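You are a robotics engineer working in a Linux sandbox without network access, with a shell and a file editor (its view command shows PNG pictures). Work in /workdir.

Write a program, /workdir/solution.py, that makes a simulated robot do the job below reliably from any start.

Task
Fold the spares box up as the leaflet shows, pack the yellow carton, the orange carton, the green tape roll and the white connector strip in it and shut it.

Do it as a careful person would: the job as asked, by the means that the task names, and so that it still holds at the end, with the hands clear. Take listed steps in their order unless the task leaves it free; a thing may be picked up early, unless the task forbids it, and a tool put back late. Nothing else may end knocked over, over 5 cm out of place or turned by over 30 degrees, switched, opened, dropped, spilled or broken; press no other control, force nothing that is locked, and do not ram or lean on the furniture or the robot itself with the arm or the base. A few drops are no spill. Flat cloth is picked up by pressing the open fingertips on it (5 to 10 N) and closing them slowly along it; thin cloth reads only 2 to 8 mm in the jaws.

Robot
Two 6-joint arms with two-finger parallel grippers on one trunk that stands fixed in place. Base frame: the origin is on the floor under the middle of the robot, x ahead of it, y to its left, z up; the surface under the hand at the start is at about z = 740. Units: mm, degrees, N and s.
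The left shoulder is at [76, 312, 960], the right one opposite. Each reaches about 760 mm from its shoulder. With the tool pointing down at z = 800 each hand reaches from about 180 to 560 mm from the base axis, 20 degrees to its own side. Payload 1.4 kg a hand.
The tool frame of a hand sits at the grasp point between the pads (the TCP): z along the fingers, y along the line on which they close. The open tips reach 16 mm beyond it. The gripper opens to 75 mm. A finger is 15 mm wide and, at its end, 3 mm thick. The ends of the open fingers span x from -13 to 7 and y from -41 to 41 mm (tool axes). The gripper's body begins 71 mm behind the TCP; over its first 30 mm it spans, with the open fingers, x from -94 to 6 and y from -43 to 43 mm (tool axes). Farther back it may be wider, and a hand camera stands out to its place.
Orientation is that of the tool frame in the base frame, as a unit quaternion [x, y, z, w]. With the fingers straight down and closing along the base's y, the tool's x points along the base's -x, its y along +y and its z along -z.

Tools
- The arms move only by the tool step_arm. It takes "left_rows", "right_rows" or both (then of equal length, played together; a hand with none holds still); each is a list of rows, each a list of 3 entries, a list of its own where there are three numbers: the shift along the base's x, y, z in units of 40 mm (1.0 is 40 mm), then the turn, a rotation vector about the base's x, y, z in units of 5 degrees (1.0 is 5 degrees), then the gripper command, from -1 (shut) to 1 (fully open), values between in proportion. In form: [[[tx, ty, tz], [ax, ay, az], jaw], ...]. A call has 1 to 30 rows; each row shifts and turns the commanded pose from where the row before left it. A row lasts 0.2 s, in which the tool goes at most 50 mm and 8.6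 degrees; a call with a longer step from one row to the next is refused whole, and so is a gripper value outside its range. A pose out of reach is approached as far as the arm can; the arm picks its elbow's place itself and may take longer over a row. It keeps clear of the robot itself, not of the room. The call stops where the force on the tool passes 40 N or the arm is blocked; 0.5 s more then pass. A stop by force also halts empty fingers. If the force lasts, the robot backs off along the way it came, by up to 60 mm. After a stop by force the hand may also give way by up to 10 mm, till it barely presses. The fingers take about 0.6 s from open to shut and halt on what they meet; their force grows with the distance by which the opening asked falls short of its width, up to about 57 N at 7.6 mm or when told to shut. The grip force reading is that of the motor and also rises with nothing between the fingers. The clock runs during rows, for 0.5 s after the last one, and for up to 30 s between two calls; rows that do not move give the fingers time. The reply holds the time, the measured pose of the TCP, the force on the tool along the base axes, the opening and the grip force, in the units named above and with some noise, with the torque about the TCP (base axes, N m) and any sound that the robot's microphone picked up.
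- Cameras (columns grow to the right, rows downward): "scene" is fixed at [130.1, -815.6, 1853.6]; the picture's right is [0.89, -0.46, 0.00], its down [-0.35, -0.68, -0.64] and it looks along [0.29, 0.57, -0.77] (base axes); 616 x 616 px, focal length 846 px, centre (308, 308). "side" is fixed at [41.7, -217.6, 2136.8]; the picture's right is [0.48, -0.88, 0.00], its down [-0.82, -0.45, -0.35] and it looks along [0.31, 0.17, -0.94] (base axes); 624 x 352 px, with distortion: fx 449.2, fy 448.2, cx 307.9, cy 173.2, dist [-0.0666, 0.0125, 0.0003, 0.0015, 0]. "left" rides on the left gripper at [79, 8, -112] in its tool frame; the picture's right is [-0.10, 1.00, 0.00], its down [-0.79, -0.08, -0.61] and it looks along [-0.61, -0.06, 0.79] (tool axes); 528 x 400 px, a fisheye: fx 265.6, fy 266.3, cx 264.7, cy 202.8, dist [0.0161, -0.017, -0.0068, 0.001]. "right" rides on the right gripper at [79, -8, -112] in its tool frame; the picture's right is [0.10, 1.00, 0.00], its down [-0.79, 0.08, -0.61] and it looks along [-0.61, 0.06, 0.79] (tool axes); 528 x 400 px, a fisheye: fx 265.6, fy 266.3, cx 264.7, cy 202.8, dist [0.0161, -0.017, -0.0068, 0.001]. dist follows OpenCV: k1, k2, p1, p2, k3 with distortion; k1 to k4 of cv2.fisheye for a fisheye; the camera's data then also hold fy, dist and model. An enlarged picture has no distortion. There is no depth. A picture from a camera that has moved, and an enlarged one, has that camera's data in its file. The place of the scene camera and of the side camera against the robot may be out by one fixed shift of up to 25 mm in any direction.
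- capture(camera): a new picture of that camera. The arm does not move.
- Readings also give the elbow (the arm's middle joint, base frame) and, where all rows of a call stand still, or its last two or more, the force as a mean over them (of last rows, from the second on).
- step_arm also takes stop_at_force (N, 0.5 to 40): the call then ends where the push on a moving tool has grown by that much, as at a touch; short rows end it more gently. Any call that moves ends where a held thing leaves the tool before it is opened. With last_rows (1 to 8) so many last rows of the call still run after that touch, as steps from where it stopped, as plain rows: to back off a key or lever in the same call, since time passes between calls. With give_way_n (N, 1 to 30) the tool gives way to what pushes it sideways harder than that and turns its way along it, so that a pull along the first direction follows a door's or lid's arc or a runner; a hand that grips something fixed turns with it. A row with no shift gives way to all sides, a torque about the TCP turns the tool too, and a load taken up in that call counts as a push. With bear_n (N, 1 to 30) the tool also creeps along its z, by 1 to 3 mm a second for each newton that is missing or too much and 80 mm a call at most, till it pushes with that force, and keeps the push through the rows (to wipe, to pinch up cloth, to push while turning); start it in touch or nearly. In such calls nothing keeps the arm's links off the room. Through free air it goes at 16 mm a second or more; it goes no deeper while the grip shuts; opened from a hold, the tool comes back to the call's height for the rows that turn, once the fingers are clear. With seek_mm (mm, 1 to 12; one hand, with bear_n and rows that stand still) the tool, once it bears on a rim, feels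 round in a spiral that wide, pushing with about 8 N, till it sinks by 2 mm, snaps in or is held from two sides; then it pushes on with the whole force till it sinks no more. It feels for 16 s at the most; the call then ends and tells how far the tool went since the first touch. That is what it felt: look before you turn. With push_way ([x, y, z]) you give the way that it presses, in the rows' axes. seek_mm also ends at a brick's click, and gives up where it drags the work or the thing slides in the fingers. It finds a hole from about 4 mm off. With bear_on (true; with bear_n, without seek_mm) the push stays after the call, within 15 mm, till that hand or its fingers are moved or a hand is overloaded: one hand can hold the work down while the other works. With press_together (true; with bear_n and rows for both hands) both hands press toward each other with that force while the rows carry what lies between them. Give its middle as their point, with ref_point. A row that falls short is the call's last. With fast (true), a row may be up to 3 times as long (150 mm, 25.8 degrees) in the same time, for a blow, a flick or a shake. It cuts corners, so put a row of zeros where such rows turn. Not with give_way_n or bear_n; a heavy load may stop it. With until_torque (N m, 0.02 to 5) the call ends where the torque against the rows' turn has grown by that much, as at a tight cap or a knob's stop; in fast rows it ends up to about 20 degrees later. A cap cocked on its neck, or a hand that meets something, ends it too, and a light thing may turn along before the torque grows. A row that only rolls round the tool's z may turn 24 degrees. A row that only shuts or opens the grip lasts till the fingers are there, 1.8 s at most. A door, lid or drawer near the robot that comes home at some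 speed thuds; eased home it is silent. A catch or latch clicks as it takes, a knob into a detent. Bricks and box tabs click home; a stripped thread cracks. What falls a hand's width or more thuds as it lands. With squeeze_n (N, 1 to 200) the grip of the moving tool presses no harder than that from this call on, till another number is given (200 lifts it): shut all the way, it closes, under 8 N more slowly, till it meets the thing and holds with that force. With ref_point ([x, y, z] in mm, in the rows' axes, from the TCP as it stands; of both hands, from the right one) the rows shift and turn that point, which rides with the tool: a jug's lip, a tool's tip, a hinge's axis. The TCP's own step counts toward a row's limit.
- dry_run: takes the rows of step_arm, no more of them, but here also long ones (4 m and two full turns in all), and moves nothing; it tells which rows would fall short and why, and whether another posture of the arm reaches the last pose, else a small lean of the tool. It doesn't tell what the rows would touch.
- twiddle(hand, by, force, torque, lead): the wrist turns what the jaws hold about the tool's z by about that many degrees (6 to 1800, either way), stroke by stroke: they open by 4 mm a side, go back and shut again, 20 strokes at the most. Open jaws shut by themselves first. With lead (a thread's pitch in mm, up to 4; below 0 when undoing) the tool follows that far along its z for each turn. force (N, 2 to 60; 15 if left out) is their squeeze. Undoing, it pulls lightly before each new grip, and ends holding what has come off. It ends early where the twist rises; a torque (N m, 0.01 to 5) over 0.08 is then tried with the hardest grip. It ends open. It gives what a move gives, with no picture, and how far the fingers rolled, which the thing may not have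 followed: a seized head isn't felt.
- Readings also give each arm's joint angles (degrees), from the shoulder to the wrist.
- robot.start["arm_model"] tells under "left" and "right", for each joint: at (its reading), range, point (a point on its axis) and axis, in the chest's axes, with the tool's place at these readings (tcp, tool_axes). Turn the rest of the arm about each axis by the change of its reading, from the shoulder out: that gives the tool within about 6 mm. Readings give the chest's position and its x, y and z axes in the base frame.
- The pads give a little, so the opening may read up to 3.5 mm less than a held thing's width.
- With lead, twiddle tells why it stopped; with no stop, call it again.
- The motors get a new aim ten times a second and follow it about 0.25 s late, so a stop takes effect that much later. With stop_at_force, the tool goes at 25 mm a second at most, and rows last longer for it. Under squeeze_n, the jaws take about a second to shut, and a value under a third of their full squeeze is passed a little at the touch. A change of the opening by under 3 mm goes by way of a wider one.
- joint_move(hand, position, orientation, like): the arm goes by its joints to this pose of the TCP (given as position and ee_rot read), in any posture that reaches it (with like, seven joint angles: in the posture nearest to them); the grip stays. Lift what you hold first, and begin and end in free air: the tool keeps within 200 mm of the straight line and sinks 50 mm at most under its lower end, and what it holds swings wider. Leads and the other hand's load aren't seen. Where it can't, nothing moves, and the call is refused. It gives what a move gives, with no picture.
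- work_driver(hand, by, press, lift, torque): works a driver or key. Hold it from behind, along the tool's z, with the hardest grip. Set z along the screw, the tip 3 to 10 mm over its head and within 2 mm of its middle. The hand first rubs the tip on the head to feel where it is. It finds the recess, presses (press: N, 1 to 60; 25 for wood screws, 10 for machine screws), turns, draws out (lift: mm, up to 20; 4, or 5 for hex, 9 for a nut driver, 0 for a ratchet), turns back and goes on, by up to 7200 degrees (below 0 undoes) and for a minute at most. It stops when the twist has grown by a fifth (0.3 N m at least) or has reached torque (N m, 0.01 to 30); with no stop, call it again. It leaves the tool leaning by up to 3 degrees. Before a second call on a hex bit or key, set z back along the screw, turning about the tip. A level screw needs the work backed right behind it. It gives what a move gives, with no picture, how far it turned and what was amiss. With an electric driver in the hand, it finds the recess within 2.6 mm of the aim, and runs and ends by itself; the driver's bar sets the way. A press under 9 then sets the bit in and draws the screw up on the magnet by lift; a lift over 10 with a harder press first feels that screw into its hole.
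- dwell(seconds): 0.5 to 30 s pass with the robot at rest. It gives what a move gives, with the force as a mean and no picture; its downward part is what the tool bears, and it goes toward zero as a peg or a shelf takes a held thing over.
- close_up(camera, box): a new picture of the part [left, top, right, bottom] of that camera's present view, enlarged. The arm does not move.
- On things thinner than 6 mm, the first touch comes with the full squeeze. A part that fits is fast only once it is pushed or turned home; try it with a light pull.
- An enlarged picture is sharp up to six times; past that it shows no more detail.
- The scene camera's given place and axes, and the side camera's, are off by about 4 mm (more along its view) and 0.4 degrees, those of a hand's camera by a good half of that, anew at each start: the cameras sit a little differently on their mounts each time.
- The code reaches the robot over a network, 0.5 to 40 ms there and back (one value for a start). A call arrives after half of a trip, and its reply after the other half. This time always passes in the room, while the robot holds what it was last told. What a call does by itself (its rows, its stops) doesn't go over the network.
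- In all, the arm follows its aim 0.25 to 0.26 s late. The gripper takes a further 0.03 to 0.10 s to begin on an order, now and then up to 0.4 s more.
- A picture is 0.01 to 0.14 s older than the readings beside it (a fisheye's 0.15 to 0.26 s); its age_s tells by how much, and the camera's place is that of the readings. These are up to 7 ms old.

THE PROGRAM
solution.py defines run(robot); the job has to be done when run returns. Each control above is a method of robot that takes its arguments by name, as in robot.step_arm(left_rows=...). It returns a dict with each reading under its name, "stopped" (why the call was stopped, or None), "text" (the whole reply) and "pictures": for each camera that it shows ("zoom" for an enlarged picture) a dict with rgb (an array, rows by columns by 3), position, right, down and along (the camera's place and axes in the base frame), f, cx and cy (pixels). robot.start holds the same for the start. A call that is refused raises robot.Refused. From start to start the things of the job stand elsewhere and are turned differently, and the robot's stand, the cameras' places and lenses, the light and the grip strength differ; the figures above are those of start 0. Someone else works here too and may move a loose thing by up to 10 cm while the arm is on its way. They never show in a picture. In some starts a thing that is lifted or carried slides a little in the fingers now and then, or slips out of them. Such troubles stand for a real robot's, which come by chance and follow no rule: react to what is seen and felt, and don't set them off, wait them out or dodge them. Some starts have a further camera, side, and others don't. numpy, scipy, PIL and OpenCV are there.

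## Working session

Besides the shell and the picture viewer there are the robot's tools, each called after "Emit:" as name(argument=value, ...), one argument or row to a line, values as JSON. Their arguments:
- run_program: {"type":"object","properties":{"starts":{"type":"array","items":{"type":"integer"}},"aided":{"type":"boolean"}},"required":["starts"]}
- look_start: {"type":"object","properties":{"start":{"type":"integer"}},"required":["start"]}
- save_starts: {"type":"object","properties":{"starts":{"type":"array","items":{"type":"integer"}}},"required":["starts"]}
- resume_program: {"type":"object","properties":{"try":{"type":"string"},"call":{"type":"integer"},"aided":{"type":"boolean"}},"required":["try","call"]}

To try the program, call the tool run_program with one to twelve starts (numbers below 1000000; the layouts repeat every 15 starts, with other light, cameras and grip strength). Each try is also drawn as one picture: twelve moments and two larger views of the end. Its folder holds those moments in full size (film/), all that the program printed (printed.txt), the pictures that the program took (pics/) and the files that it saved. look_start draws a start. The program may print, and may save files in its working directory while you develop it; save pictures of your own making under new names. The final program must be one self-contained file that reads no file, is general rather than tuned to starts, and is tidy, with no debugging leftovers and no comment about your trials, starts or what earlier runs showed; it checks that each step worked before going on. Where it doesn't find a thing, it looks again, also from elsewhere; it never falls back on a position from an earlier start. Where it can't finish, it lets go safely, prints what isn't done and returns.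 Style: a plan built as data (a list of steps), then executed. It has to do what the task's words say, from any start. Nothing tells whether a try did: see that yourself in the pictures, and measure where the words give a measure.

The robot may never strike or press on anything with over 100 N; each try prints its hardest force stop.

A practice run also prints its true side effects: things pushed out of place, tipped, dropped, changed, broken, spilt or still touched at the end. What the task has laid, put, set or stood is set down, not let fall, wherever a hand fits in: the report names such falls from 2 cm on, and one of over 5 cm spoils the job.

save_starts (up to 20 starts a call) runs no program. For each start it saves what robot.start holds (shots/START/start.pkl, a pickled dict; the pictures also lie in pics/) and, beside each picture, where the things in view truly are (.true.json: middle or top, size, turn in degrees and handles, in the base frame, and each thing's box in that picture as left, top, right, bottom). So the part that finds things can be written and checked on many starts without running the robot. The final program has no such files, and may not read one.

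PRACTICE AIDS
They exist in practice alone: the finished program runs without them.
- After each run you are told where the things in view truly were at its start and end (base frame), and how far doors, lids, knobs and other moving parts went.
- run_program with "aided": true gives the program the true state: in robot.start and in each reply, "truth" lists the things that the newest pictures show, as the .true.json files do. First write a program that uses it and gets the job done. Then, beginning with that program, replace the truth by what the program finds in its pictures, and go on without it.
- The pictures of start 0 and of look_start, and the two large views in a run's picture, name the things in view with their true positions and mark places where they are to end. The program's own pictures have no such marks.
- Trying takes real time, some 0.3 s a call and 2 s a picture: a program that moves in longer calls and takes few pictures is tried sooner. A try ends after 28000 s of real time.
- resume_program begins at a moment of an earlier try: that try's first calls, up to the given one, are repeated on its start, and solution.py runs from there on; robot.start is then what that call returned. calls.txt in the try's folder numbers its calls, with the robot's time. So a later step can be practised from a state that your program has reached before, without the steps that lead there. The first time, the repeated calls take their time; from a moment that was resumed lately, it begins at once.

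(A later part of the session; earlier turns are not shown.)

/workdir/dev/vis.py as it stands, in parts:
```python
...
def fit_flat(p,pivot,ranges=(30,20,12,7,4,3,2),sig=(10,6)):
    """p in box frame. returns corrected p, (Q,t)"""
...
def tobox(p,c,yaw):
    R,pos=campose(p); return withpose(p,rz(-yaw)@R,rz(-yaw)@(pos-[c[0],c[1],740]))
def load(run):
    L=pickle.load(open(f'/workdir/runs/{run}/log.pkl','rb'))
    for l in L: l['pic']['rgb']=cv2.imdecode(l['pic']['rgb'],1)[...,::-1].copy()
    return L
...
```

```bash
cd /workdir; cat > dev/t.py <<'E'
import pickle,numpy as np,cv2
np.set_printoptions(precision=2,suppress=True,linewidth=200)
ims=[]
for s in range(30):
    st=pickle.load(open(f'shots/{s}/start.pkl','rb')); p=st['pictures']['scene']
    print(s,np.round(p['position']),np.array(p['along']),round(p['f']),p['rgb'].shape[:2],p.get('model'),'side' in st['pictures'],st['pictures']['right']['rgb'].shape[:2],round(st['pictures']['right']['f']),st['pictures']['right'].get('model'),np.round(st['right_position']),np.round(st['left_position']))
    ims.append(cv2.resize(p['rgb'],(250,250),interpolation=cv2.INTER_AREA))
cv2.imwrite('dev/a.png',np.vstack([np.hstack(ims[i:i+6]) for i in range(0,30,6)])[...,::-1])
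E
python3 dev/t.py
```

```text
0 [ 130. -816. 1854.] [ 0.29  0.57 -0.77] 846 (616, 616) None True (400, 528) 266 fisheye [ 309. -118.  952.] [326. 525. 953.]
1 [ 336.  797. 1894.] [ 0.08 -0.66 -0.75] 846 (616, 616) None True (400, 528) 266 fisheye [ 373. -216.  949.] [288. 423. 984.]
2 [ 411. -565. 1633.] [ 0.11  0.52 -0.85] 605 (616, 616) None True (400, 528) 266 fisheye [ 312. -116.  989.] [264. 460. 992.]
3 [ 442. -767. 1359.] [ 0.04  0.78 -0.62] 649 (616, 616) None True (400, 528) 266 fisheye [323. -77. 951.] [359. 173. 952.]
4 [ 792.  631. 1537.] [-0.32 -0.66 -0.68] 810 (616, 616) None True (400, 528) 266 fisheye [ 298. -152.  995.] [263. 466. 996.]
5 [ 326.  655. 1573.] [ 0.16 -0.66 -0.73] 799 (616, 616) None True (400, 528) 266 fisheye [ 348. -188.  950.] [269. 458. 995.]
6 [ 278. -540. 1580.] [ 0.2   0.59 -0.78] 592 (616, 616) None True (400, 528) 266 fisheye [270. -57. 950.] [373. 262. 950.]
7 [  12. -619. 1372.] [ 0.57  0.49 -0.66] 669 (616, 616) None True (400, 528) 266 fisheye [ 317. -106.  951.] [362. 161. 950.]
8 [ 290. -640. 1624.] [ 0.22  0.51 -0.83] 580 (616, 616) None True (400, 528) 266 fisheye [ 276. -185. 1024.] [353. 491. 950.]
9 [ 613.  689. 1512.] [-0.24 -0.73 -0.64] 832 (616, 616) None True (400, 528) 266 fisheye [ 291. -163. 1014.] [354. 482. 955.]
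10 [ 235. -761. 1425.] [ 0.23  0.7  -0.68] 652 (616, 616) None True (400, 528) 266 fisheye [ 304. -135.  982.] [338. 510. 952.]
11 [-142. -724. 1394.] [ 0.54  0.58 -0.61] 585 (616, 616) None True (400, 528) 266 fisheye [ 307. -248. 1008.] [322.  79. 952.]
12 [ -27. -652. 1328.] [ 0.47  0.7  -0.53] 555 (616, 616) None True (400, 528) 266 fisheye [269. -54. 949.] [306. 255. 949.]
13 [ 123. -614. 1526.] [ 0.34  0.62 -0.71] 697 (616, 616) None True (400, 528) 266 fisheye [263. -63. 986.] [275. 576. 951.]
14 [ 176. -693. 1449.] [ 0.35  0.62 -0.7 ] 625 (616, 616) None True (400, 528) 266 fisheye [ 380. -233.  950.] [344. 502. 953.]
15 [ 266. -727. 1456.] [ 0.28  0.69 -0.66] 605 (616, 616) None True (400, 528) 266 fisheye [ 315. -109.  990.] [258. 464. 989.]
16 [ 361.  545. 1647.] [ 0.05 -0.65 -0.76] 809 (616, 616) None True (400, 528) 266 fisheye [ 332. -266. 1017.] [286. 420. 974.]
17 [ 552. -763. 1378.] [-0.1   0.76 -0.65] 628 (616, 616) None True (400, 528) 266 fisheye [ 353. -179.  951.] [326. 521. 952.]
18 [ 164. -601. 1469.] [ 0.35  0.57 -0.74] 606 (616, 616) None True (400, 528) 266 fisheye [267. -44. 951.] [325. 226. 951.]
19 [ 255.  621. 1584.] [ 0.21 -0.57 -0.79] 626 (616, 616) None True (400, 528) 266 fisheye [ 306. -133.  993.] [261. 465. 995.]
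20 [ 408.  498. 1537.] [ 0.12 -0.6  -0.79] 619 (616, 616) None True (400, 528) 266 fisheye [ 290. -165.  979.] [266.  78. 999.]
21 [  35. -628. 1350.] [ 0.56  0.63 -0.54] 713 (616, 616) None True (400, 528) 266 fisheye [267. -50. 983.] [328. 227. 995.]
22 [ 295. -720. 1438.] [ 0.28  0.67 -0.69] 610 (616, 616) None True (400, 528) 266 fisheye [ 313. -118.  950.] [ 302.  143. 1010.]
23 [  -3. -715. 1386.] [ 0.49  0.57 -0.65] 724 (616, 616) None True (400, 528) 266 fisheye [ 290. -164. 1008.] [ 278.  435. 1007.]
24 [ 741. -761. 1416.] [-0.34  0.67 -0.66] 734 (616, 616) None True (400, 528) 266 fisheye [ 353. -177.  950.] [330.  74. 951.]
25 [  38. -705. 1410.] [ 0.34  0.64 -0.68] 516 (616, 616) None True (400, 528) 266 fisheye [ 346. -187.  950.] [ 271.  449. 1014.]
26 [ -33. -796. 1403.] [ 0.42  0.65 -0.64] 634 (616, 616) None True (400, 528) 266 fisheye [ 339. -202.  951.] [291. 422. 984.]
27 [  -2. 1251. 1797.] [ 0.29 -0.76 -0.58] 846 (616, 616) None True (400, 528) 266 fisheye [265. -50. 951.] [298. 254. 951.]
28 [ 811. -481. 1534.] [-0.33  0.5  -0.8 ] 598 (616, 616) None True (400, 528) 266 fisheye [270. -41. 977.] [375. 270. 951.]
29 [  -5. -673. 1356.] [ 0.48  0.63 -0.61] 586 (616, 616) None True (400, 528) 266 fisheye [ 358. -166.  950.] [ 276.  444. 1012.]
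```

View /workdir/dev/a.png

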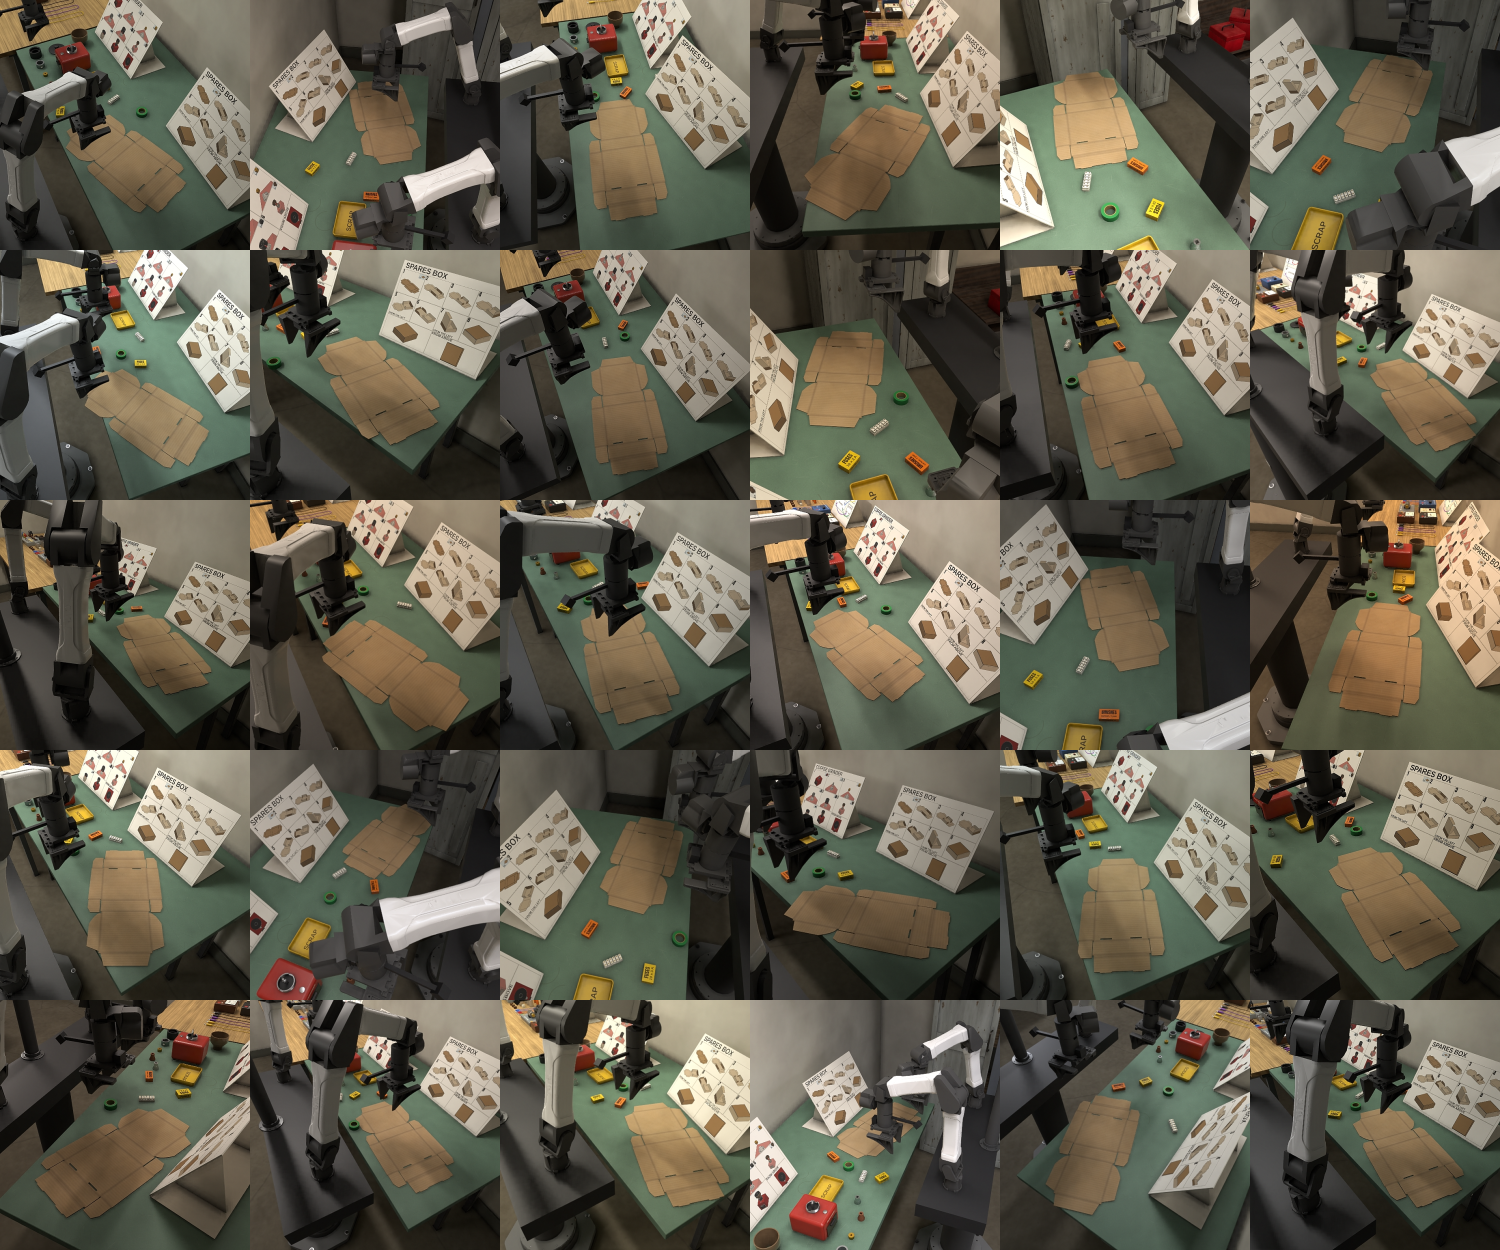

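```bash
cd /workdir; cat dev/id.py dev/id2.py dev/top.py; python3 - <<'E'
import sys,glob,pickle
sys.path.insert(0,'dev')
for f in sorted(glob.glob('runs/*/log.pkl')):
    try:
        L=pickle.load(open(f,'rb')); print(f,len(L),sum(l['pic']['cam']=='right' for l in L),sum(l['pic']['cam']=='left' for l in L))
    except Exception as e: print(f,type(e))
import json
for s in range(30):
    T={}
    for f in glob.glob(f'shots/{s}/pics/*.true.json'):
        for t in json.load(open(f))['things']: T[t['name']]=t
    print(s,[(T[n]['centre'][:2],T[n]['yaw']) for n in ('spares box','yellow carton','orange carton','green tape roll','white connector strip') if n in T]) if s<16 or s==29 else 0
E
```

```text
import sys,pickle,numpy as np,cv2
sys.path.insert(0,'dev')
from kin import *
np.set_printoptions(precision=2,suppress=True,linewidth=200)
def jac(h,q):
    p,R,_=fk(h,q);J=[]
    for i in range(6):
        d=np.zeros(6);d[i]=0.01
        p2,R2,_=fk(h,q+d);J.append(np.r_[(p2-p)/1000,Rot.from_matrix(R2@R.T).as_rotvec()]/np.radians(.01))
    return np.array(J).T
im=np.full((600,1500,3),255,'u1')
for si,s in enumerate((13,12,3)):
  log=pickle.load(open(f'runs/005_start{s}/log.pkl','rb'))
  for hi,h in enumerate(SIDE):
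    qc=np.array([l[0][h] for l in log]); q=np.array([np.delete(l[2][h+'_joint angles'],2) for l in log])
    tau=np.array([jac(h,qq).T@np.r_[l[2][h+'_force'],l[2][h+'_torque']] for l,qq in zip(log,q)])
    e=(qc-q)[1:];dq=np.diff(q,axis=0);tau=tau[1:]
    print(s,h,'fkerr',np.abs([fk(h,qq)[0]-l[2][h+'_position'] for l,qq in zip(log,q)]).max(0))
    out=[]
    for j in range(6):
        a=e[dq[:,j]>.5,j];b=e[dq[:,j]<-.5,j]
        k=np.polyfit(e[:,j],tau[:,j],1)
        out.append([(a.mean()-b.mean())/2,(a.mean()+b.mean())/2,a.std(),b.std(),k[0]*57.3,-k[1]/k[0]])
        for x,y in zip(dq[:,j],e[:,j]): cv2.circle(im,(int(125+250*j+np.clip(x,-10,10)*12),int(150+300*hi-y*50)),2,[(255,0,0),(0,160,0),(0,0,255)][si],-1)
    for n,o in zip(['fric','bias','sd+','sd-','kp','e0'],np.array(out).T): print('   ',n,o)
cv2.imwrite('dev/a.png',im)
import sys,pickle,numpy as np
sys.path.insert(0,'dev')
from kin import *
np.set_printoptions(precision=2,suppress=True,linewidth=200)
for s in (13,12):
  log=pickle.load(open(f'runs/005_start{s}/log.pkl','rb'))
  for h in SIDE:
    A=[];b=[]
    for l in log:
        q=np.delete(l[2][h+'_joint angles'],2); M=-np.linalg.inv(jac(h,q).T)
        A.append(np.c_[M*np.radians(l[0][h]-q),M]); b.append(np.r_[l[2][h+'_force'],l[2][h+'_torque']])
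    A=np.array(A);b=np.array(b)
    for sl in (slice(0,3),slice(3,6)):
        a=A[:,sl].reshape(-1,12);y=b[:,sl].ravel();x=np.linalg.lstsq(a,y,rcond=1e-5)[0]
        print(s,h,x[:6],np.std(a@x-y).round(3),np.std(y).round(3))
import sys,json,glob
sys.path.insert(0,'/workdir/dev')
from vis import *
def truth(s):
    T={}
    for f in glob.glob(f'/workdir/shots/{s}/pics/*.true.json'):
        for t in json.load(open(f))['things']: T[t['name']]=t
    return T
if __name__=='__main__':
  ims=[]
  for s in range(15):
    st=pickle.load(open(f'/workdir/shots/{s}/start.pkl','rb')); b=truth(s)['spares box']
    p=tobox(st['pictures']['side'],b['centre'],b['yaw']); c,x,n,m,r=fit_flat(p,np.zeros(3),ranges=(12,7,4,3,2),sig=(20,.3))
    S=.3; y,X=np.meshgrid(np.arange(550,-750,-1/S),np.arange(1000,150,-1/S))
    P=(np.stack([X,y,X*0+740],-1)-[*b['centre'][:2],740])@rz(b['yaw'])
    u=project(c,P).astype('f4'); im=cv2.remap(p['rgb'],u[...,0],u[...,1],cv2.INTER_LINEAR); im=(255*(im/255)**.7).astype('u1')
    for gx in range(200,1000,100): cv2.line(im,(0,int((1000-gx)*S)),(8,int((1000-gx)*S)),(255,255,0))
    for gx in range(200,1000,100):
        for gy in range(-700,501,100): cv2.circle(im,(int((550-gy)*S),int((1000-gx)*S)),1 if gy else 2,(255,255,0) if gx!=400 else (255,0,0),-1)
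    cv2.putText(im,str(s),(10,20),0,.6,(255,255,255),2); ims.append(im)
  cv2.imwrite('/workdir/dev/a.png',np.vstack([np.hstack(ims[i:i+3]) for i in range(0,15,3)])[...,::-1])
runs/005_start12/log.pkl <class 'TypeError'>
runs/005_start13/log.pkl <class 'TypeError'>
runs/005_start3/log.pkl <class 'TypeError'>
runs/006_start3/log.pkl 9 0 0
runs/007_start13/log.pkl 5 2 2
runs/008_start9/log.pkl 0 0 0
runs/009_start13/log.pkl 5 2 2
runs/010_start13/log.pkl 5 4 0
runs/011_start13/log.pkl 5 4 0
runs/012_start13/log.pkl 2 1 0
runs/013_start13/log.pkl 40 24 14
runs/013_start3/log.pkl 40 24 14
runs/014_start13/log.pkl 48 48 0
runs/015_start13/log.pkl 0 0 0
runs/016_start13/log.pkl 14 13 0
runs/017_start13/log.pkl 13 12 0
runs/018_start13/log.pkl 3 2 0
runs/019_start13/log.pkl 2 0 0
runs/020_start13/log.pkl 1 0 0
runs/021_start13/log.pkl 1 0 0
runs/022_start13/log.pkl 1 0 0
runs/024_start13/log.pkl 4 2 0
runs/025_start13/log.pkl 13 12 0
runs/026_start13/log.pkl 3 2 0
runs/027_start13/log.pkl 1 0 0
runs/028_start13/log.pkl 2 1 0
runs/029_start10/log.pkl 5 4 0
runs/030_start10/log.pkl 9 8 0
runs/031_start10/log.pkl 27 26 0
runs/032_start10/log.pkl 3 2 0
runs/033_start10/log.pkl 2 1 0
runs/034_start10/log.pkl 7 6 0
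0 [([489.0, -187.0], 19.0), ([335.0, 202.0], -115.0), ([475.0, 176.0], -90.0), ([645.0, 43.0], 128.0), ([571.0, 167.0], -160.0)]
1 [([448.0, -332.0], 18.0), ([675.0, 52.0], -114.0), ([428.0, 148.0], -177.0), ([299.0, 195.0], 113.0), ([532.0, -15.0], 72.0)]
2 [([483.0, -224.0], -3.0), ([523.0, 201.0], 176.0), ([554.0, 128.0], 44.0), ([410.0, 133.0], 123.0), ([742.0, 197.0], 1.0)]
3 [([499.0, -97.0], 148.0), ([412.0, 240.0], 50.0), ([530.0, 209.0], 5.0), ([404.0, 168.0], -93.0), ([597.0, 140.0], 124.0)]
4 [([515.0, -170.0], 167.0), ([491.0, 222.0], 39.0), ([463.0, 66.0], -63.0), ([603.0, 177.0], 12.0), ([623.0, 52.0], 62.0)]
5 [([470.0, -282.0], -6.0), ([394.0, 245.0], -91.0), ([607.0, 140.0], 73.0), ([311.0, 117.0], -114.0), ([508.0, 228.0], 36.0)]
6 [([521.0, -153.0], 33.0), ([566.0, 127.0], -19.0), ([399.0, 267.0], -93.0), ([502.0, 213.0], 167.0), ([630.0, 299.0], -80.0)]
7 [([487.0, -249.0], -20.0), ([536.0, 178.0], 167.0), ([496.0, 292.0], -88.0), ([340.0, 126.0], 28.0), ([610.0, 120.0], 164.0)]
8 [([449.0, -314.0], -15.0), ([283.0, 121.0], -126.0), ([642.0, 174.0], -139.0), ([619.0, 99.0], -11.0), ([515.0, 103.0], 79.0)]
9 [([418.0, -276.0], -22.0), ([521.0, 165.0], -141.0), ([353.0, 222.0], -65.0), ([304.0, -20.0], 19.0), ([407.0, 74.0], -154.0)]
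10 [([406.0, -265.0], -2.0), ([363.0, 164.0], -159.0), ([494.0, 104.0], -81.0), ([266.0, -46.0], -94.0), ([290.0, 187.0], -113.0)]
11 [([438.0, -382.0], -20.0), ([374.0, 71.0], -5.0), ([445.0, -9.0], 34.0), ([524.0, 92.0], -65.0), ([615.0, 41.0], -178.0)]
12 [([473.0, -160.0], -16.0), ([353.0, 252.0], 57.0), ([607.0, 205.0], -28.0), ([516.0, 237.0], 76.0), ([432.0, 270.0], 94.0)]
13 [([417.0, -60.0], -160.0), ([424.0, 275.0], 62.0), ([338.0, 176.0], 48.0), ([539.0, 280.0], -80.0), ([645.0, 115.0], 134.0)]
14 [([443.0, -263.0], -14.0), ([357.0, 113.0], 131.0), ([723.0, 91.0], -16.0), ([465.0, 114.0], 155.0), ([542.0, 188.0], -163.0)]
15 [([489.0, -187.0], 19.0), ([335.0, 202.0], -115.0), ([475.0, 176.0], -90.0), ([645.0, 43.0], 128.0), ([571.0, 167.0], -160.0)]
29 [([443.0, -263.0], -14.0), ([357.0, 113.0], 131.0), ([723.0, 91.0], -16.0), ([465.0, 114.0], 155.0), ([542.0, 188.0], -163.0)]
```

```bash
cd /workdir; cat runs/013_start13/solution.py; cat > dev/t.py <<'E'
import sys; sys.path.insert(0,'dev')
from vis import *
from scipy.optimize import least_squares
np.set_printoptions(precision=2)
D={}
for run in ('013_start13','013_start3','014_start13','031_start10'):
  L=load(run)
  b=None
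  for l in L:
    b=l['truth'].get('spares box',b); h=l['pic']['cam']
    if h not in SIDE or b is None: continue
    a=l['arm'][h]; c0=np.array([*b['centre'][:2],740]); R=rz(b['yaw']); piv=R.T@(a['tcp']-c0)
    c,x,n,m,r=fit_flat(tobox(l['pic'],b['centre'],b['yaw']),piv)
    if n>60: D.setdefault((run,h),[]).append((a['q'],a['way'],R@x[:3],R@x[3:],n,r,a['qc']-a['q']))
pickle.dump(D,open('dev/D.pkl','wb'))
for k,v in D.items():
  print(k,len(v))
  if k[0].startswith('013'):
    for q,w,t,r,n,res,e in v[::2]: print('  ',q.round(0),t,r,n)
E
python3 dev/t.py
```

```text
import sys
sys.path.insert(0,'/workdir/dev')
from mot import *
def run(robot):
  g=Rig(robot); sc=robot.start['pictures']['scene']; B=Frame(g); rng=np.random.default_rng(0)
  try:
    g.move(left=[(np.array([330,300,930.]),DOWN,0)],right=[(np.array([330,-200,930.]),DOWN,0)],speed=200)
    for h in ('right','left'):
      k=0
      while k<(24 if h=='right' else 14):
        p=B(rng.uniform(-120,120),rng.uniform(-150,150),rng.uniform(40,110)); R=rx(rng.uniform(-35,35))@ry(rng.uniform(-35,25))@rz(rng.uniform(-100,100))@DOWN
        q,room=ik(h,p-R@TIP,R)
        if room<25 or (q<LO+12).any() or (q>HI-12).any(): continue
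        k+=1; g.move(**{h:[(p,R,0)]*2},speed=200,spin=38); g.pic(h)
      g.move(**{h:[(np.array([300,SIDE[h]*380,930.]),DOWN,0)]},speed=200)
    g.pic('scene'); g.pic('scene',zbox(sc,B(0,60,0),290))
  finally: g.done()
('013_start13', 'right') 24
   [ 6. 42. 94. 57. 59. 97.] [-4.53  2.76 -5.62] [-0.86 -2.49  4.29] 225
   [ 29.  32. 109.  29.  78.  68.] [ 2.4  -0.9  -5.44] [-1.66 -2.02  3.66] 245
   [ 36.  23. 121.   4.  83.  19.] [ 1.05 -3.42 -8.59] [-3.52 -1.26  1.02] 195
   [ 23.  48.  72.  64.  94. -76.] [ 2.69  5.24 -1.92] [-0.89 -1.34  2.26] 202
   [ 19.  21. 120.   2.  75. -13.] [-1.46 -1.16 -4.67] [-3.99 -1.13  1.45] 171
   [ 4. 54. 60. 58. 68. 60.] [ 0.18 -0.24 -5.27] [-1.71 -1.73  3.21] 182
   [33. 31. 94. 36. 97. 83.] [ 0.86 -1.6  -4.8 ] [-2.81 -1.18  3.79] 240
   [31. 51. 74. 70. 88.  8.] [ 7.7   0.5  -5.74] [-1.32 -2.44  2.1 ] 299
   [ 14.  38.  98.  29.  71. -47.] [ 1.89  2.57 -2.35] [-2.3  -1.43  1.51] 223
   [ 27.  34.  97.  39. 110. -49.] [ 0.33  4.24 -2.05] [-1.84  0.18  2.15] 236
   [  9.  41.  88.  69.  57. -52.] [ 4.02  3.64 -4.91] [-0.23 -2.56  1.81] 193
   [ 17.  31. 101.  25.  92.  13.] [ 0.65  1.42 -3.49] [-2.6  -0.8   1.96] 163
('013_start13', 'left') 14
   [53. 52. 68. 46. 73. -7.] [ 4.92  8.54 -6.89] [3.42 1.09 2.1 ] 147
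   [ 45.  64.  54.  51. 121.  17.] [  1.77   8.91 -10.06] [1.73 1.33 2.36] 151
   [42. 36. 90. 50. 91. 99.] [ 6.19 12.83 -8.21] [3.02 1.26 0.31] 174
   [ 27.  27. 115.  18.  67.  19.] [ 2.99  4.41 -8.11] [2.78 2.56 0.76] 287
   [ 54.  58.  59.  65. 108.  18.] [ 8.1   5.18 -5.61] [1.34 0.42 1.09] 251
   [46. 37. 99.  9. 86. 69.] [  9.83  10.46 -11.91] [3.28 1.88 3.1 ] 244
   [ 33.  25. 105.  28.  72.  17.] [ 4.61  5.98 -8.58] [3.19 1.77 1.33] 293
('013_start3', 'right') 24
   [ 4. 47. 85. 63. 59. 96.] [-0.14 -4.38 -6.15] [-2.02  0.66 -1.05] 200
   [ 15.  39.  79.  64. 100.  50.] [ 5.64  1.61 -3.32] [-0.82 -1.17 -3.1 ] 191
   [ 22.  62.  59.  74. 114. -60.] [-6.31  0.52 -4.31] [-0.51 -2.1  -3.24] 259
   [ 40.  51.  61.  65.  92. -18.] [ 3.07  3.35 -2.08] [-0.32 -1.2  -1.48] 160
   [ 17.  39. 101.  59.  60. -84.] [-2.47 -0.65  0.44] [-1.99 -0.05 -3.28] 135
   [ 31.  22. 118.  32.  92. -56.] [-7.29 -1.26 -2.3 ] [-0.59 -0.13 -3.96] 190
   [  8.  32. 107.  27.  69. -53.] [-5.42  3.15 -1.74] [-0.65  0.86 -4.05] 185
   [ 19.  30. 125.  -3.  65.  94.] [-0.51 -6.77 -7.45] [-1.65  2.12 -1.92] 243
   [ 11.  24. 112.  22.  90.   7.] [-0.96  1.39 -0.82] [ 0.09  0.33 -2.66] 227
   [15. 50. 82. 16. 84. 42.] [ 0.03 -3.21 -4.35] [-1.16  1.03 -2.74] 112
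   [  3.  28. 121.  18.  68.  43.] [-0.07 -0.04 -2.41] [-0.99  1.   -1.97] 253
   [ 26.  36.  87.  37.  63. -18.] [-0.79  0.48 -1.81] [-1.49  0.78 -2.6 ] 163
('013_start3', 'left') 14
   [ 51.  46.  84.  29. 117.  86.] [-2.4   4.24 -3.87] [ 1.95  1.9  -4.08] 169
   [ 55.  43.  90.  17. 105. -41.] [-0.93  5.7  -6.35] [ 1.45  1.68 -1.43] 211
   [ 34.  36.  91.  30. 103.   5.] [-0.28 -2.19 -2.67] [-0.07  1.09 -2.23] 232
   [ 33.  56.  58.  57. 103.  78.] [ 4.74 -0.02  0.46] [-0.59  0.57 -4.1 ] 157
   [ 46.  55.  66.  32. 110. 103.] [ 2.19  2.87 -1.88] [ 1.78  0.32 -3.87] 149
   [41. 58. 64. 39. 62. 27.] [ 2.56  7.68 -0.43] [-0.02 -0.74 -3.68] 238
   [ 39.  58.  56.  61. 102.  29.] [-3.82  4.55 -0.58] [ 0.42  3.01 -1.03] 202
('014_start13', 'right') 44
('031_start10', 'right') 18
numpy/_core/fromnumeric.py:3860: RuntimeWarning: Mean of empty slice.
  return _methods._mean(a, axis=axis, dtype=dtype,
numpy/_core/_methods.py:144: RuntimeWarning: invalid value encountered in scalar divide
  ret = ret.dtype.type(ret / rcount)
```

```bash
cd /workdir; cat > dev/t2.py <<'E'
import sys; sys.path.insert(0,'dev')
from vis import *
np.set_printoptions(precision=2)
D=pickle.load(open('dev/D.pkl','rb'))
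def grav(h,q):
    def U(q):
        p,R,pts=fk(h,q); return 9.8e-3*(1.2*(pts[0][2]+pts[1][2])/2+.9*(pts[1][2]+pts[2][2])/2+.4*pts[2][2]+.4*pts[3][2]+1.0*(p+R@[-35,0,-130])[2])
    return -np.array([(U(q+e*.01)-U(q))/np.radians(.01) for e in np.eye(6)])
def skew(v): return np.cross(np.eye(3),v)
def design(h,q,w,e):
    J=jac(h,q); J=np.r_[J[:3]*1000*np.pi/180,J[3:]]; p,R,pts=fk(h,q); c=R@[79,8*SIDE[h],-112]
    M=np.block([[R,skew(c)@R],[0*R,R]]); r=p-[60,300*SIDE[h],960]
    Bs=np.block([[np.eye(3),-skew(r)],[0*R,np.eye(3)]]); g=grav(h,q)
    return dict(off=(J,1.5),mount=(M,[2,2,2,.3,.3,.3]),base=(Bs,[1,1,1,.3,.3,.3]),sag=(J*g,[.2,.2,.2,.6,.6,.6]),lash=(J*np.tanh(g/.1),.4),way=(J*w,.4),scale=(J*(q-[0,40,90,30,90,0])/100,1),
     s1=(J*np.sin(np.radians(q)),1),c1=(J*np.cos(np.radians(q)),1),s2=(J*np.sin(np.radians(2*q)),.5),c2=(J*np.cos(np.radians(2*q)),.5))
W=np.array([1,1,1,4,4,4])/.8
for (run,h),v in D.items():
  if not run.startswith('013'): continue
  print(run,h); DD=[design(h,q,w,e) for q,w,t,r,n,res,e in v]; y=np.array([np.r_[x[2],x[3]]*W for x in v])
  for keys in ('off mount','off mount base','off mount sag','off mount lash','off mount sag lash','off mount way','off mount sag lash way','off mount sag lash scale','off mount sag lash s1 c1','off mount sag lash base s1 c1 s2 c2'):
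    keys=keys.split(); A=np.array([np.hstack([d[k][0] for k in keys])*W[:,None] for d in DD]); P=np.diag(1/np.concatenate([np.ones(6)*DD[0][k][1] for k in keys])**2)
    def sol(m): a=A[m].reshape(-1,A.shape[2]); return np.linalg.solve(a.T@a+P,a.T@y[m].ravel())
    r=np.array([(y[i]-A[i]@sol(np.arange(len(v))!=i))/W for i in range(len(v))])
    print('  ',np.median(abs(r),0)*1.48,r.std(0),keys)
    if keys[-1]=='way' and len(keys)>4: print(sol(slice(None)).reshape(-1,6))
E
python3 dev/t2.py
```

```text
013_start13 right
   [3.61 2.84 1.36 0.76 1.09 1.4 ] [3.04 2.5  2.47 0.76 0.87 1.  ] ['off', 'mount']
   [2.41 2.58 2.06 0.71 1.07 1.41] [2.07 2.33 1.95 0.75 0.88 1.01] ['off', 'mount', 'base']
   [3.04 2.71 2.61 0.66 0.63 1.42] [2.46 2.44 2.12 0.65 0.61 1.01] ['off', 'mount', 'sag']
   [3.15 2.13 1.67 0.84 0.94 1.43] [2.89 2.67 2.24 0.76 0.75 1.03] ['off', 'mount', 'lash']
   [3.04 3.17 2.63 0.69 0.69 1.48] [2.59 2.5  2.12 0.66 0.64 1.03] ['off', 'mount', 'sag', 'lash']
   [2.64 2.46 2.08 0.59 0.74 0.51] [2.38 2.02 2.1  0.58 0.61 0.51] ['off', 'mount', 'way']
   [2.03 2.39 2.27 0.6  0.6  0.53] [2.25 2.07 1.82 0.55 0.55 0.5 ] ['off', 'mount', 'sag', 'lash', 'way']
[[ 0.72  1.19 -0.21 -0.7   1.77 -2.45]
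 [ 0.29  0.07  4.3   0.18 -0.04 -0.27]
 [ 0.   -0.11  0.05  1.32 -0.28 -0.1 ]
 [ 0.    0.08 -0.02 -0.2   0.07 -0.4 ]
 [-0.11 -0.07 -0.03 -0.5  -0.37 -0.94]]
   [1.74 2.67 1.45 0.68 0.62 0.58] [2.39 2.31 1.56 0.69 0.6  0.85] ['off', 'mount', 'sag', 'lash', 'scale']
   [2.17 2.37 1.67 0.75 0.73 0.78] [2.57 2.26 1.6  0.66 0.64 0.9 ] ['off', 'mount', 'sag', 'lash', 's1', 'c1']
   [2.15 2.49 1.82 0.69 0.66 0.63] [2.69 2.32 1.57 0.7  0.74 0.9 ] ['off', 'mount', 'sag', 'lash', 'base', 's1', 'c1', 's2', 'c2']
013_start13 left
   [3.12 3.71 2.6  0.87 0.94 1.6 ] [3.22 4.39 2.42 0.8  0.88 1.13] ['off', 'mount']
   [2.73 3.4  2.18 0.71 0.81 1.74] [2.86 3.42 2.65 0.81 0.85 1.15] ['off', 'mount', 'base']
   [3.37 4.06 2.94 0.63 0.8  1.68] [2.59 3.86 2.62 0.57 0.68 1.15] ['off', 'mount', 'sag']
   [1.52 3.38 2.1  0.56 0.58 1.62] [2.33 3.92 2.28 0.49 0.59 1.12] ['off', 'mount', 'lash']
   [2.06 3.83 2.29 0.5  0.57 1.62] [2.34 3.86 2.47 0.51 0.58 1.13] ['off', 'mount', 'sag', 'lash']
   [2.71 2.96 1.1  0.4  0.63 0.71] [2.48 3.09 1.29 0.58 0.66 0.48] ['off', 'mount', 'way']
   [2.23 3.01 1.08 0.74 0.53 0.68] [1.7  3.24 1.2  0.54 0.52 0.49] ['off', 'mount', 'sag', 'lash', 'way']
[[-0.73  1.45 -2.52  2.3   1.57  0.05]
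 [-1.95  0.19  2.77  0.52  0.04 -0.69]
 [ 0.    0.01  0.14  1.29 -0.24  0.09]
 [ 0.    0.1  -0.18  0.46  0.09  0.45]
 [-0.22 -0.21 -0.07 -0.45 -0.56 -0.92]]
   [2.41 3.17 2.63 0.49 0.65 1.08] [2.51 3.05 2.63 0.59 0.81 0.83] ['off', 'mount', 'sag', 'lash', 'scale']
   [3.22 3.35 2.62 0.56 0.74 1.1 ] [2.87 3.06 2.83 0.53 0.88 0.92] ['off', 'mount', 'sag', 'lash', 's1', 'c1']
   [3.53 2.8  2.62 0.49 0.85 1.17] [2.93 2.75 2.79 0.45 0.94 0.95] ['off', 'mount', 'sag', 'lash', 'base', 's1', 'c1', 's2', 'c2']
013_start3 right
   [1.67 2.33 1.5  0.61 0.54 1.32] [2.   1.69 1.57 0.63 0.51 0.85] ['off', 'mount']
   [1.18 2.14 1.34 0.59 0.52 1.3 ] [1.91 1.6  1.65 0.64 0.5  0.86] ['off', 'mount', 'base']
   [1.26 2.59 1.31 0.4  0.47 1.37] [2.06 1.73 1.54 0.57 0.43 0.86] ['off', 'mount', 'sag']
   [1.6  2.5  1.33 0.41 0.48 1.28] [2.11 1.8  1.49 0.57 0.46 0.89] ['off', 'mount', 'lash']
   [1.23 2.63 1.31 0.4  0.47 1.26] [2.14 1.77 1.56 0.56 0.47 0.89] ['off', 'mount', 'sag', 'lash']
   [1.08 1.38 1.23 0.4  0.27 0.29] [1.43 1.06 1.38 0.49 0.37 0.31] ['off', 'mount', 'way']
   [1.24 1.31 1.3  0.44 0.23 0.36] [1.55 1.18 1.4  0.45 0.31 0.32] ['off', 'mount', 'sag', 'lash', 'way']
[[ 0.08 -1.02  1.56 -0.73  1.13  3.5 ]
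 [-0.63  0.44  3.36  0.37 -0.06 -0.53]
 [ 0.    0.06 -0.13  0.72  0.23  0.06]
 [ 0.   -0.07  0.11  0.02  0.27  0.24]
 [-0.17 -0.15 -0.02 -0.35 -0.35 -0.8 ]]
   [2.18 1.91 1.13 0.47 0.61 0.7 ] [2.02 1.71 1.37 0.54 0.46 0.73] ['off', 'mount', 'sag', 'lash', 'scale']
   [1.97 1.85 1.05 0.61 0.49 0.72] [2.21 1.62 1.45 0.53 0.49 0.74] ['off', 'mount', 'sag', 'lash', 's1', 'c1']
   [1.94 1.7  1.33 0.46 0.53 0.54] [2.16 1.64 1.32 0.54 0.46 0.71] ['off', 'mount', 'sag', 'lash', 'base', 's1', 'c1', 's2', 'c2']
013_start3 left
   [2.27 5.84 3.67 0.71 1.12 2.27] [3.54 3.97 2.85 0.92 0.94 1.49] ['off', 'mount']
   [2.64 2.87 3.23 0.7  1.02 2.27] [3.44 2.9  2.56 0.95 0.91 1.5 ] ['off', 'mount', 'base']
   [2.41 5.42 2.73 0.96 0.92 2.27] [3.52 3.79 2.15 0.79 0.85 1.48] ['off', 'mount', 'sag']
   [2.72 5.89 3.65 0.86 0.89 2.07] [3.86 4.16 2.67 0.74 0.79 1.44] ['off', 'mount', 'lash']
   [3.23 5.77 2.18 0.97 0.81 2.06] [3.64 4.2  2.11 0.81 0.95 1.44] ['off', 'mount', 'sag', 'lash']
   [3.4  2.89 1.95 0.56 0.66 0.5 ] [2.57 2.43 1.97 0.61 0.54 0.41] ['off', 'mount', 'way']
   [3.57 2.88 1.2  0.61 0.75 0.52] [2.66 2.31 1.56 0.46 0.59 0.41] ['off', 'mount', 'sag', 'lash', 'way']
[[-0.49  2.47  0.41  0.66 -0.84 -3.13]
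 [ 0.32  0.07 -0.3  -0.03 -0.02  0.05]
 [ 0.   -0.16 -0.2   0.67 -0.08  0.08]
 [ 0.    0.18  0.03 -0.18  0.41  0.33]
 [-0.17 -0.07  0.01 -0.86 -0.51 -1.41]]
   [3.89 5.65 1.8  1.13 0.88 0.88] [4.02 3.99 2.08 0.79 0.96 1.15] ['off', 'mount', 'sag', 'lash', 'scale']
   [4.45 6.12 2.15 1.13 1.02 0.81] [4.26 4.11 2.04 0.79 1.   1.22] ['off', 'mount', 'sag', 'lash', 's1', 'c1']
   [3.83 4.93 1.68 0.97 1.43 0.8 ] [4.5  3.89 1.72 0.83 1.11 1.32] ['off', 'mount', 'sag', 'lash', 'base', 's1', 'c1', 's2', 'c2']
```

```bash
cd /workdir; ls runs/034_start10/pics | head; cat > dev/t.py <<'E'
import pickle,numpy as np,cv2,glob
np.set_printoptions(precision=2,suppress=True,linewidth=200)
f=sorted(glob.glob('runs/034_start10/pics/*right.png'))
ims=[cv2.imread(x) for x in (f[0],f[3])]
row=np.hstack([cv2.resize(i,None,fx=1.5,fy=1.5,interpolation=cv2.INTER_CUBIC) for i in ims])
th=[]
for s in range(30):
    p=pickle.load(open(f'shots/{s}/start.pkl','rb'))['pictures']['right']
    if s in (3,4,6,12,13,17,19,21,24,26,27,1): th.append(cv2.resize(p['rgb'][...,::-1],(264,200),interpolation=cv2.INTER_AREA))
    I=cv2.GaussianBlur(p['rgb'].astype('f4'),(0,0),1)+2; c=np.log(I[...,0]/I[...,1]); d=np.log(I[...,2]/I[...,1]); ok=I[...,1]>45
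    h,e=np.histogram(c[ok],np.arange(-.8,.8,.02)); e=e[:-1]+.01
    a=e[np.argmax(h*(e<.0))]; b=e[np.argmax(h*(e>.15))]
    print(s,'mat %.2f %.2f card %.2f %.2f'%(a,np.median(d[ok&(abs(c-a)<.03)]),b,np.median(d[ok&(abs(c-b)<.03)])),'G',np.median(I[ok&(abs(c-a)<.03)],0).round(),np.median(I[ok&(abs(c-b)<.03)],0).round(),end=' | ' if s%2==0 else '\n')
print({k:v for k,v in p.items() if k!='rgb'})
cv2.imwrite('dev/a.png',np.vstack([row,np.hstack(th[:6]),np.hstack(th[6:])]))
E
python3 dev/t.py
```

```text
090_scene.json
090_scene.png
092_right.json
092_right.png
097_right.json
097_right.png
116_right.json
116_right.png
118_right.json
118_right.png
0 mat -0.17 -0.23 card 0.21 -0.36 G [75. 89. 71.] [154. 124.  86.] | 1 mat -0.21 -0.17 card 0.21 -0.30 G [ 81. 100.  84.] [121.  99.  73.]
2 mat -0.21 -0.20 card 0.17 -0.33 G [81. 99. 82.] [157. 132.  94.] | 3 mat -0.15 -0.19 card 0.23 -0.35 G [77. 89. 74.] [105.  84.  59.]
4 mat -0.13 -0.22 card 0.15 -0.24 G [134. 153. 123.] [85. 74. 58.] | 5 mat -0.21 -0.19 card 0.19 -0.32 G [ 88. 109.  90.] [140. 116.  83.]
6 mat -0.01 -0.06 card 0.15 -0.29 G [82. 83. 80.] [139. 119.  89.] | 7 mat -0.21 -0.18 card 0.17 -0.32 G [78. 96. 80.] [109.  92.  66.]
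8 mat -0.19 -0.18 card 0.19 -0.32 G [ 89. 107.  90.] [141. 116.  84.] | 9 mat -0.15 -0.22 card 0.21 -0.35 G [ 98. 112.  91.] [165. 132.  93.]
10 mat -0.23 -0.18 card 0.17 -0.31 G [ 85. 106.  89.] [131. 109.  80.] | 11 mat -0.17 -0.17 card 0.19 -0.32 G [104. 122. 103.] [156. 128.  92.]
12 mat -0.17 -0.23 card 0.21 -0.37 G [ 85. 100.  80.] [132. 106.  72.] | 13 mat -0.19 -0.21 card 0.21 -0.34 G [78. 93. 76.] [128. 103.  73.]
14 mat -0.01 -0.06 card 0.17 -0.30 G [89. 89. 83.] [131. 111.  82.] | 15 mat -0.19 -0.19 card 0.19 -0.31 G [ 96. 116.  97.] [185. 154. 112.]
16 mat -0.19 -0.20 card 0.21 -0.33 G [73. 88. 73.] [122.  98.  71.] | 17 mat -0.21 -0.23 card 0.19 -0.36 G [73. 89. 71.] [142. 118.  82.]
18 mat -0.15 -0.22 card 0.25 -0.37 G [84. 97. 78.] [122.  95.  65.] | 19 mat -0.17 -0.22 card 0.23 -0.36 G [ 93. 108.  88.] [148. 118.  82.]
20 mat -0.21 -0.18 card 0.19 -0.33 G [ 89. 109.  90.] [114.  95.  66.] | 21 mat -0.15 -0.18 card 0.25 -0.31 G [ 88. 102.  86.] [121.  94.  69.]
22 mat -0.17 -0.24 card 0.23 -0.38 G [108. 127. 100.] [142. 112.  76.] | 23 mat -0.23 -0.19 card 0.15 -0.33 G [ 96. 119.  99.] [147. 125.  89.]
24 mat -0.15 -0.19 card 0.21 -0.35 G [80. 94. 78.] [111.  90.  63.] | 25 mat -0.15 -0.19 card 0.25 -0.32 G [ 89. 103.  85.] [133. 104.  75.]
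26 mat -0.01 -0.11 card 0.15 -0.33 G [117. 118. 104.] [127. 110.  79.] | 27 mat -0.21 -0.16 card 0.17 -0.30 G [ 93. 114.  98.] [148. 125.  92.]
28 mat -0.17 -0.19 card 0.23 -0.32 G [83. 99. 82.] [124.  99.  71.] | 29 mat -0.19 -0.20 card 0.21 -0.34 G [75. 91. 74.] [114.  92.  65.]
{'position': array([ 277.1, -177.2, 1061.7]), 'right': array([-0.11,  0.99,  0.02]), 'down': array([0.78, 0.07, 0.62]), 'along': array([ 0.62,  0.08, -0.78]), 'f': 265.6, 'cx': 264.7, 'cy': 202.8, 'fy': 266.3, 'dist': array([ 0.02, -0.02, -0.01,  0.  ]), 'model': 'fisheye', 'age_s': 0.206}
```

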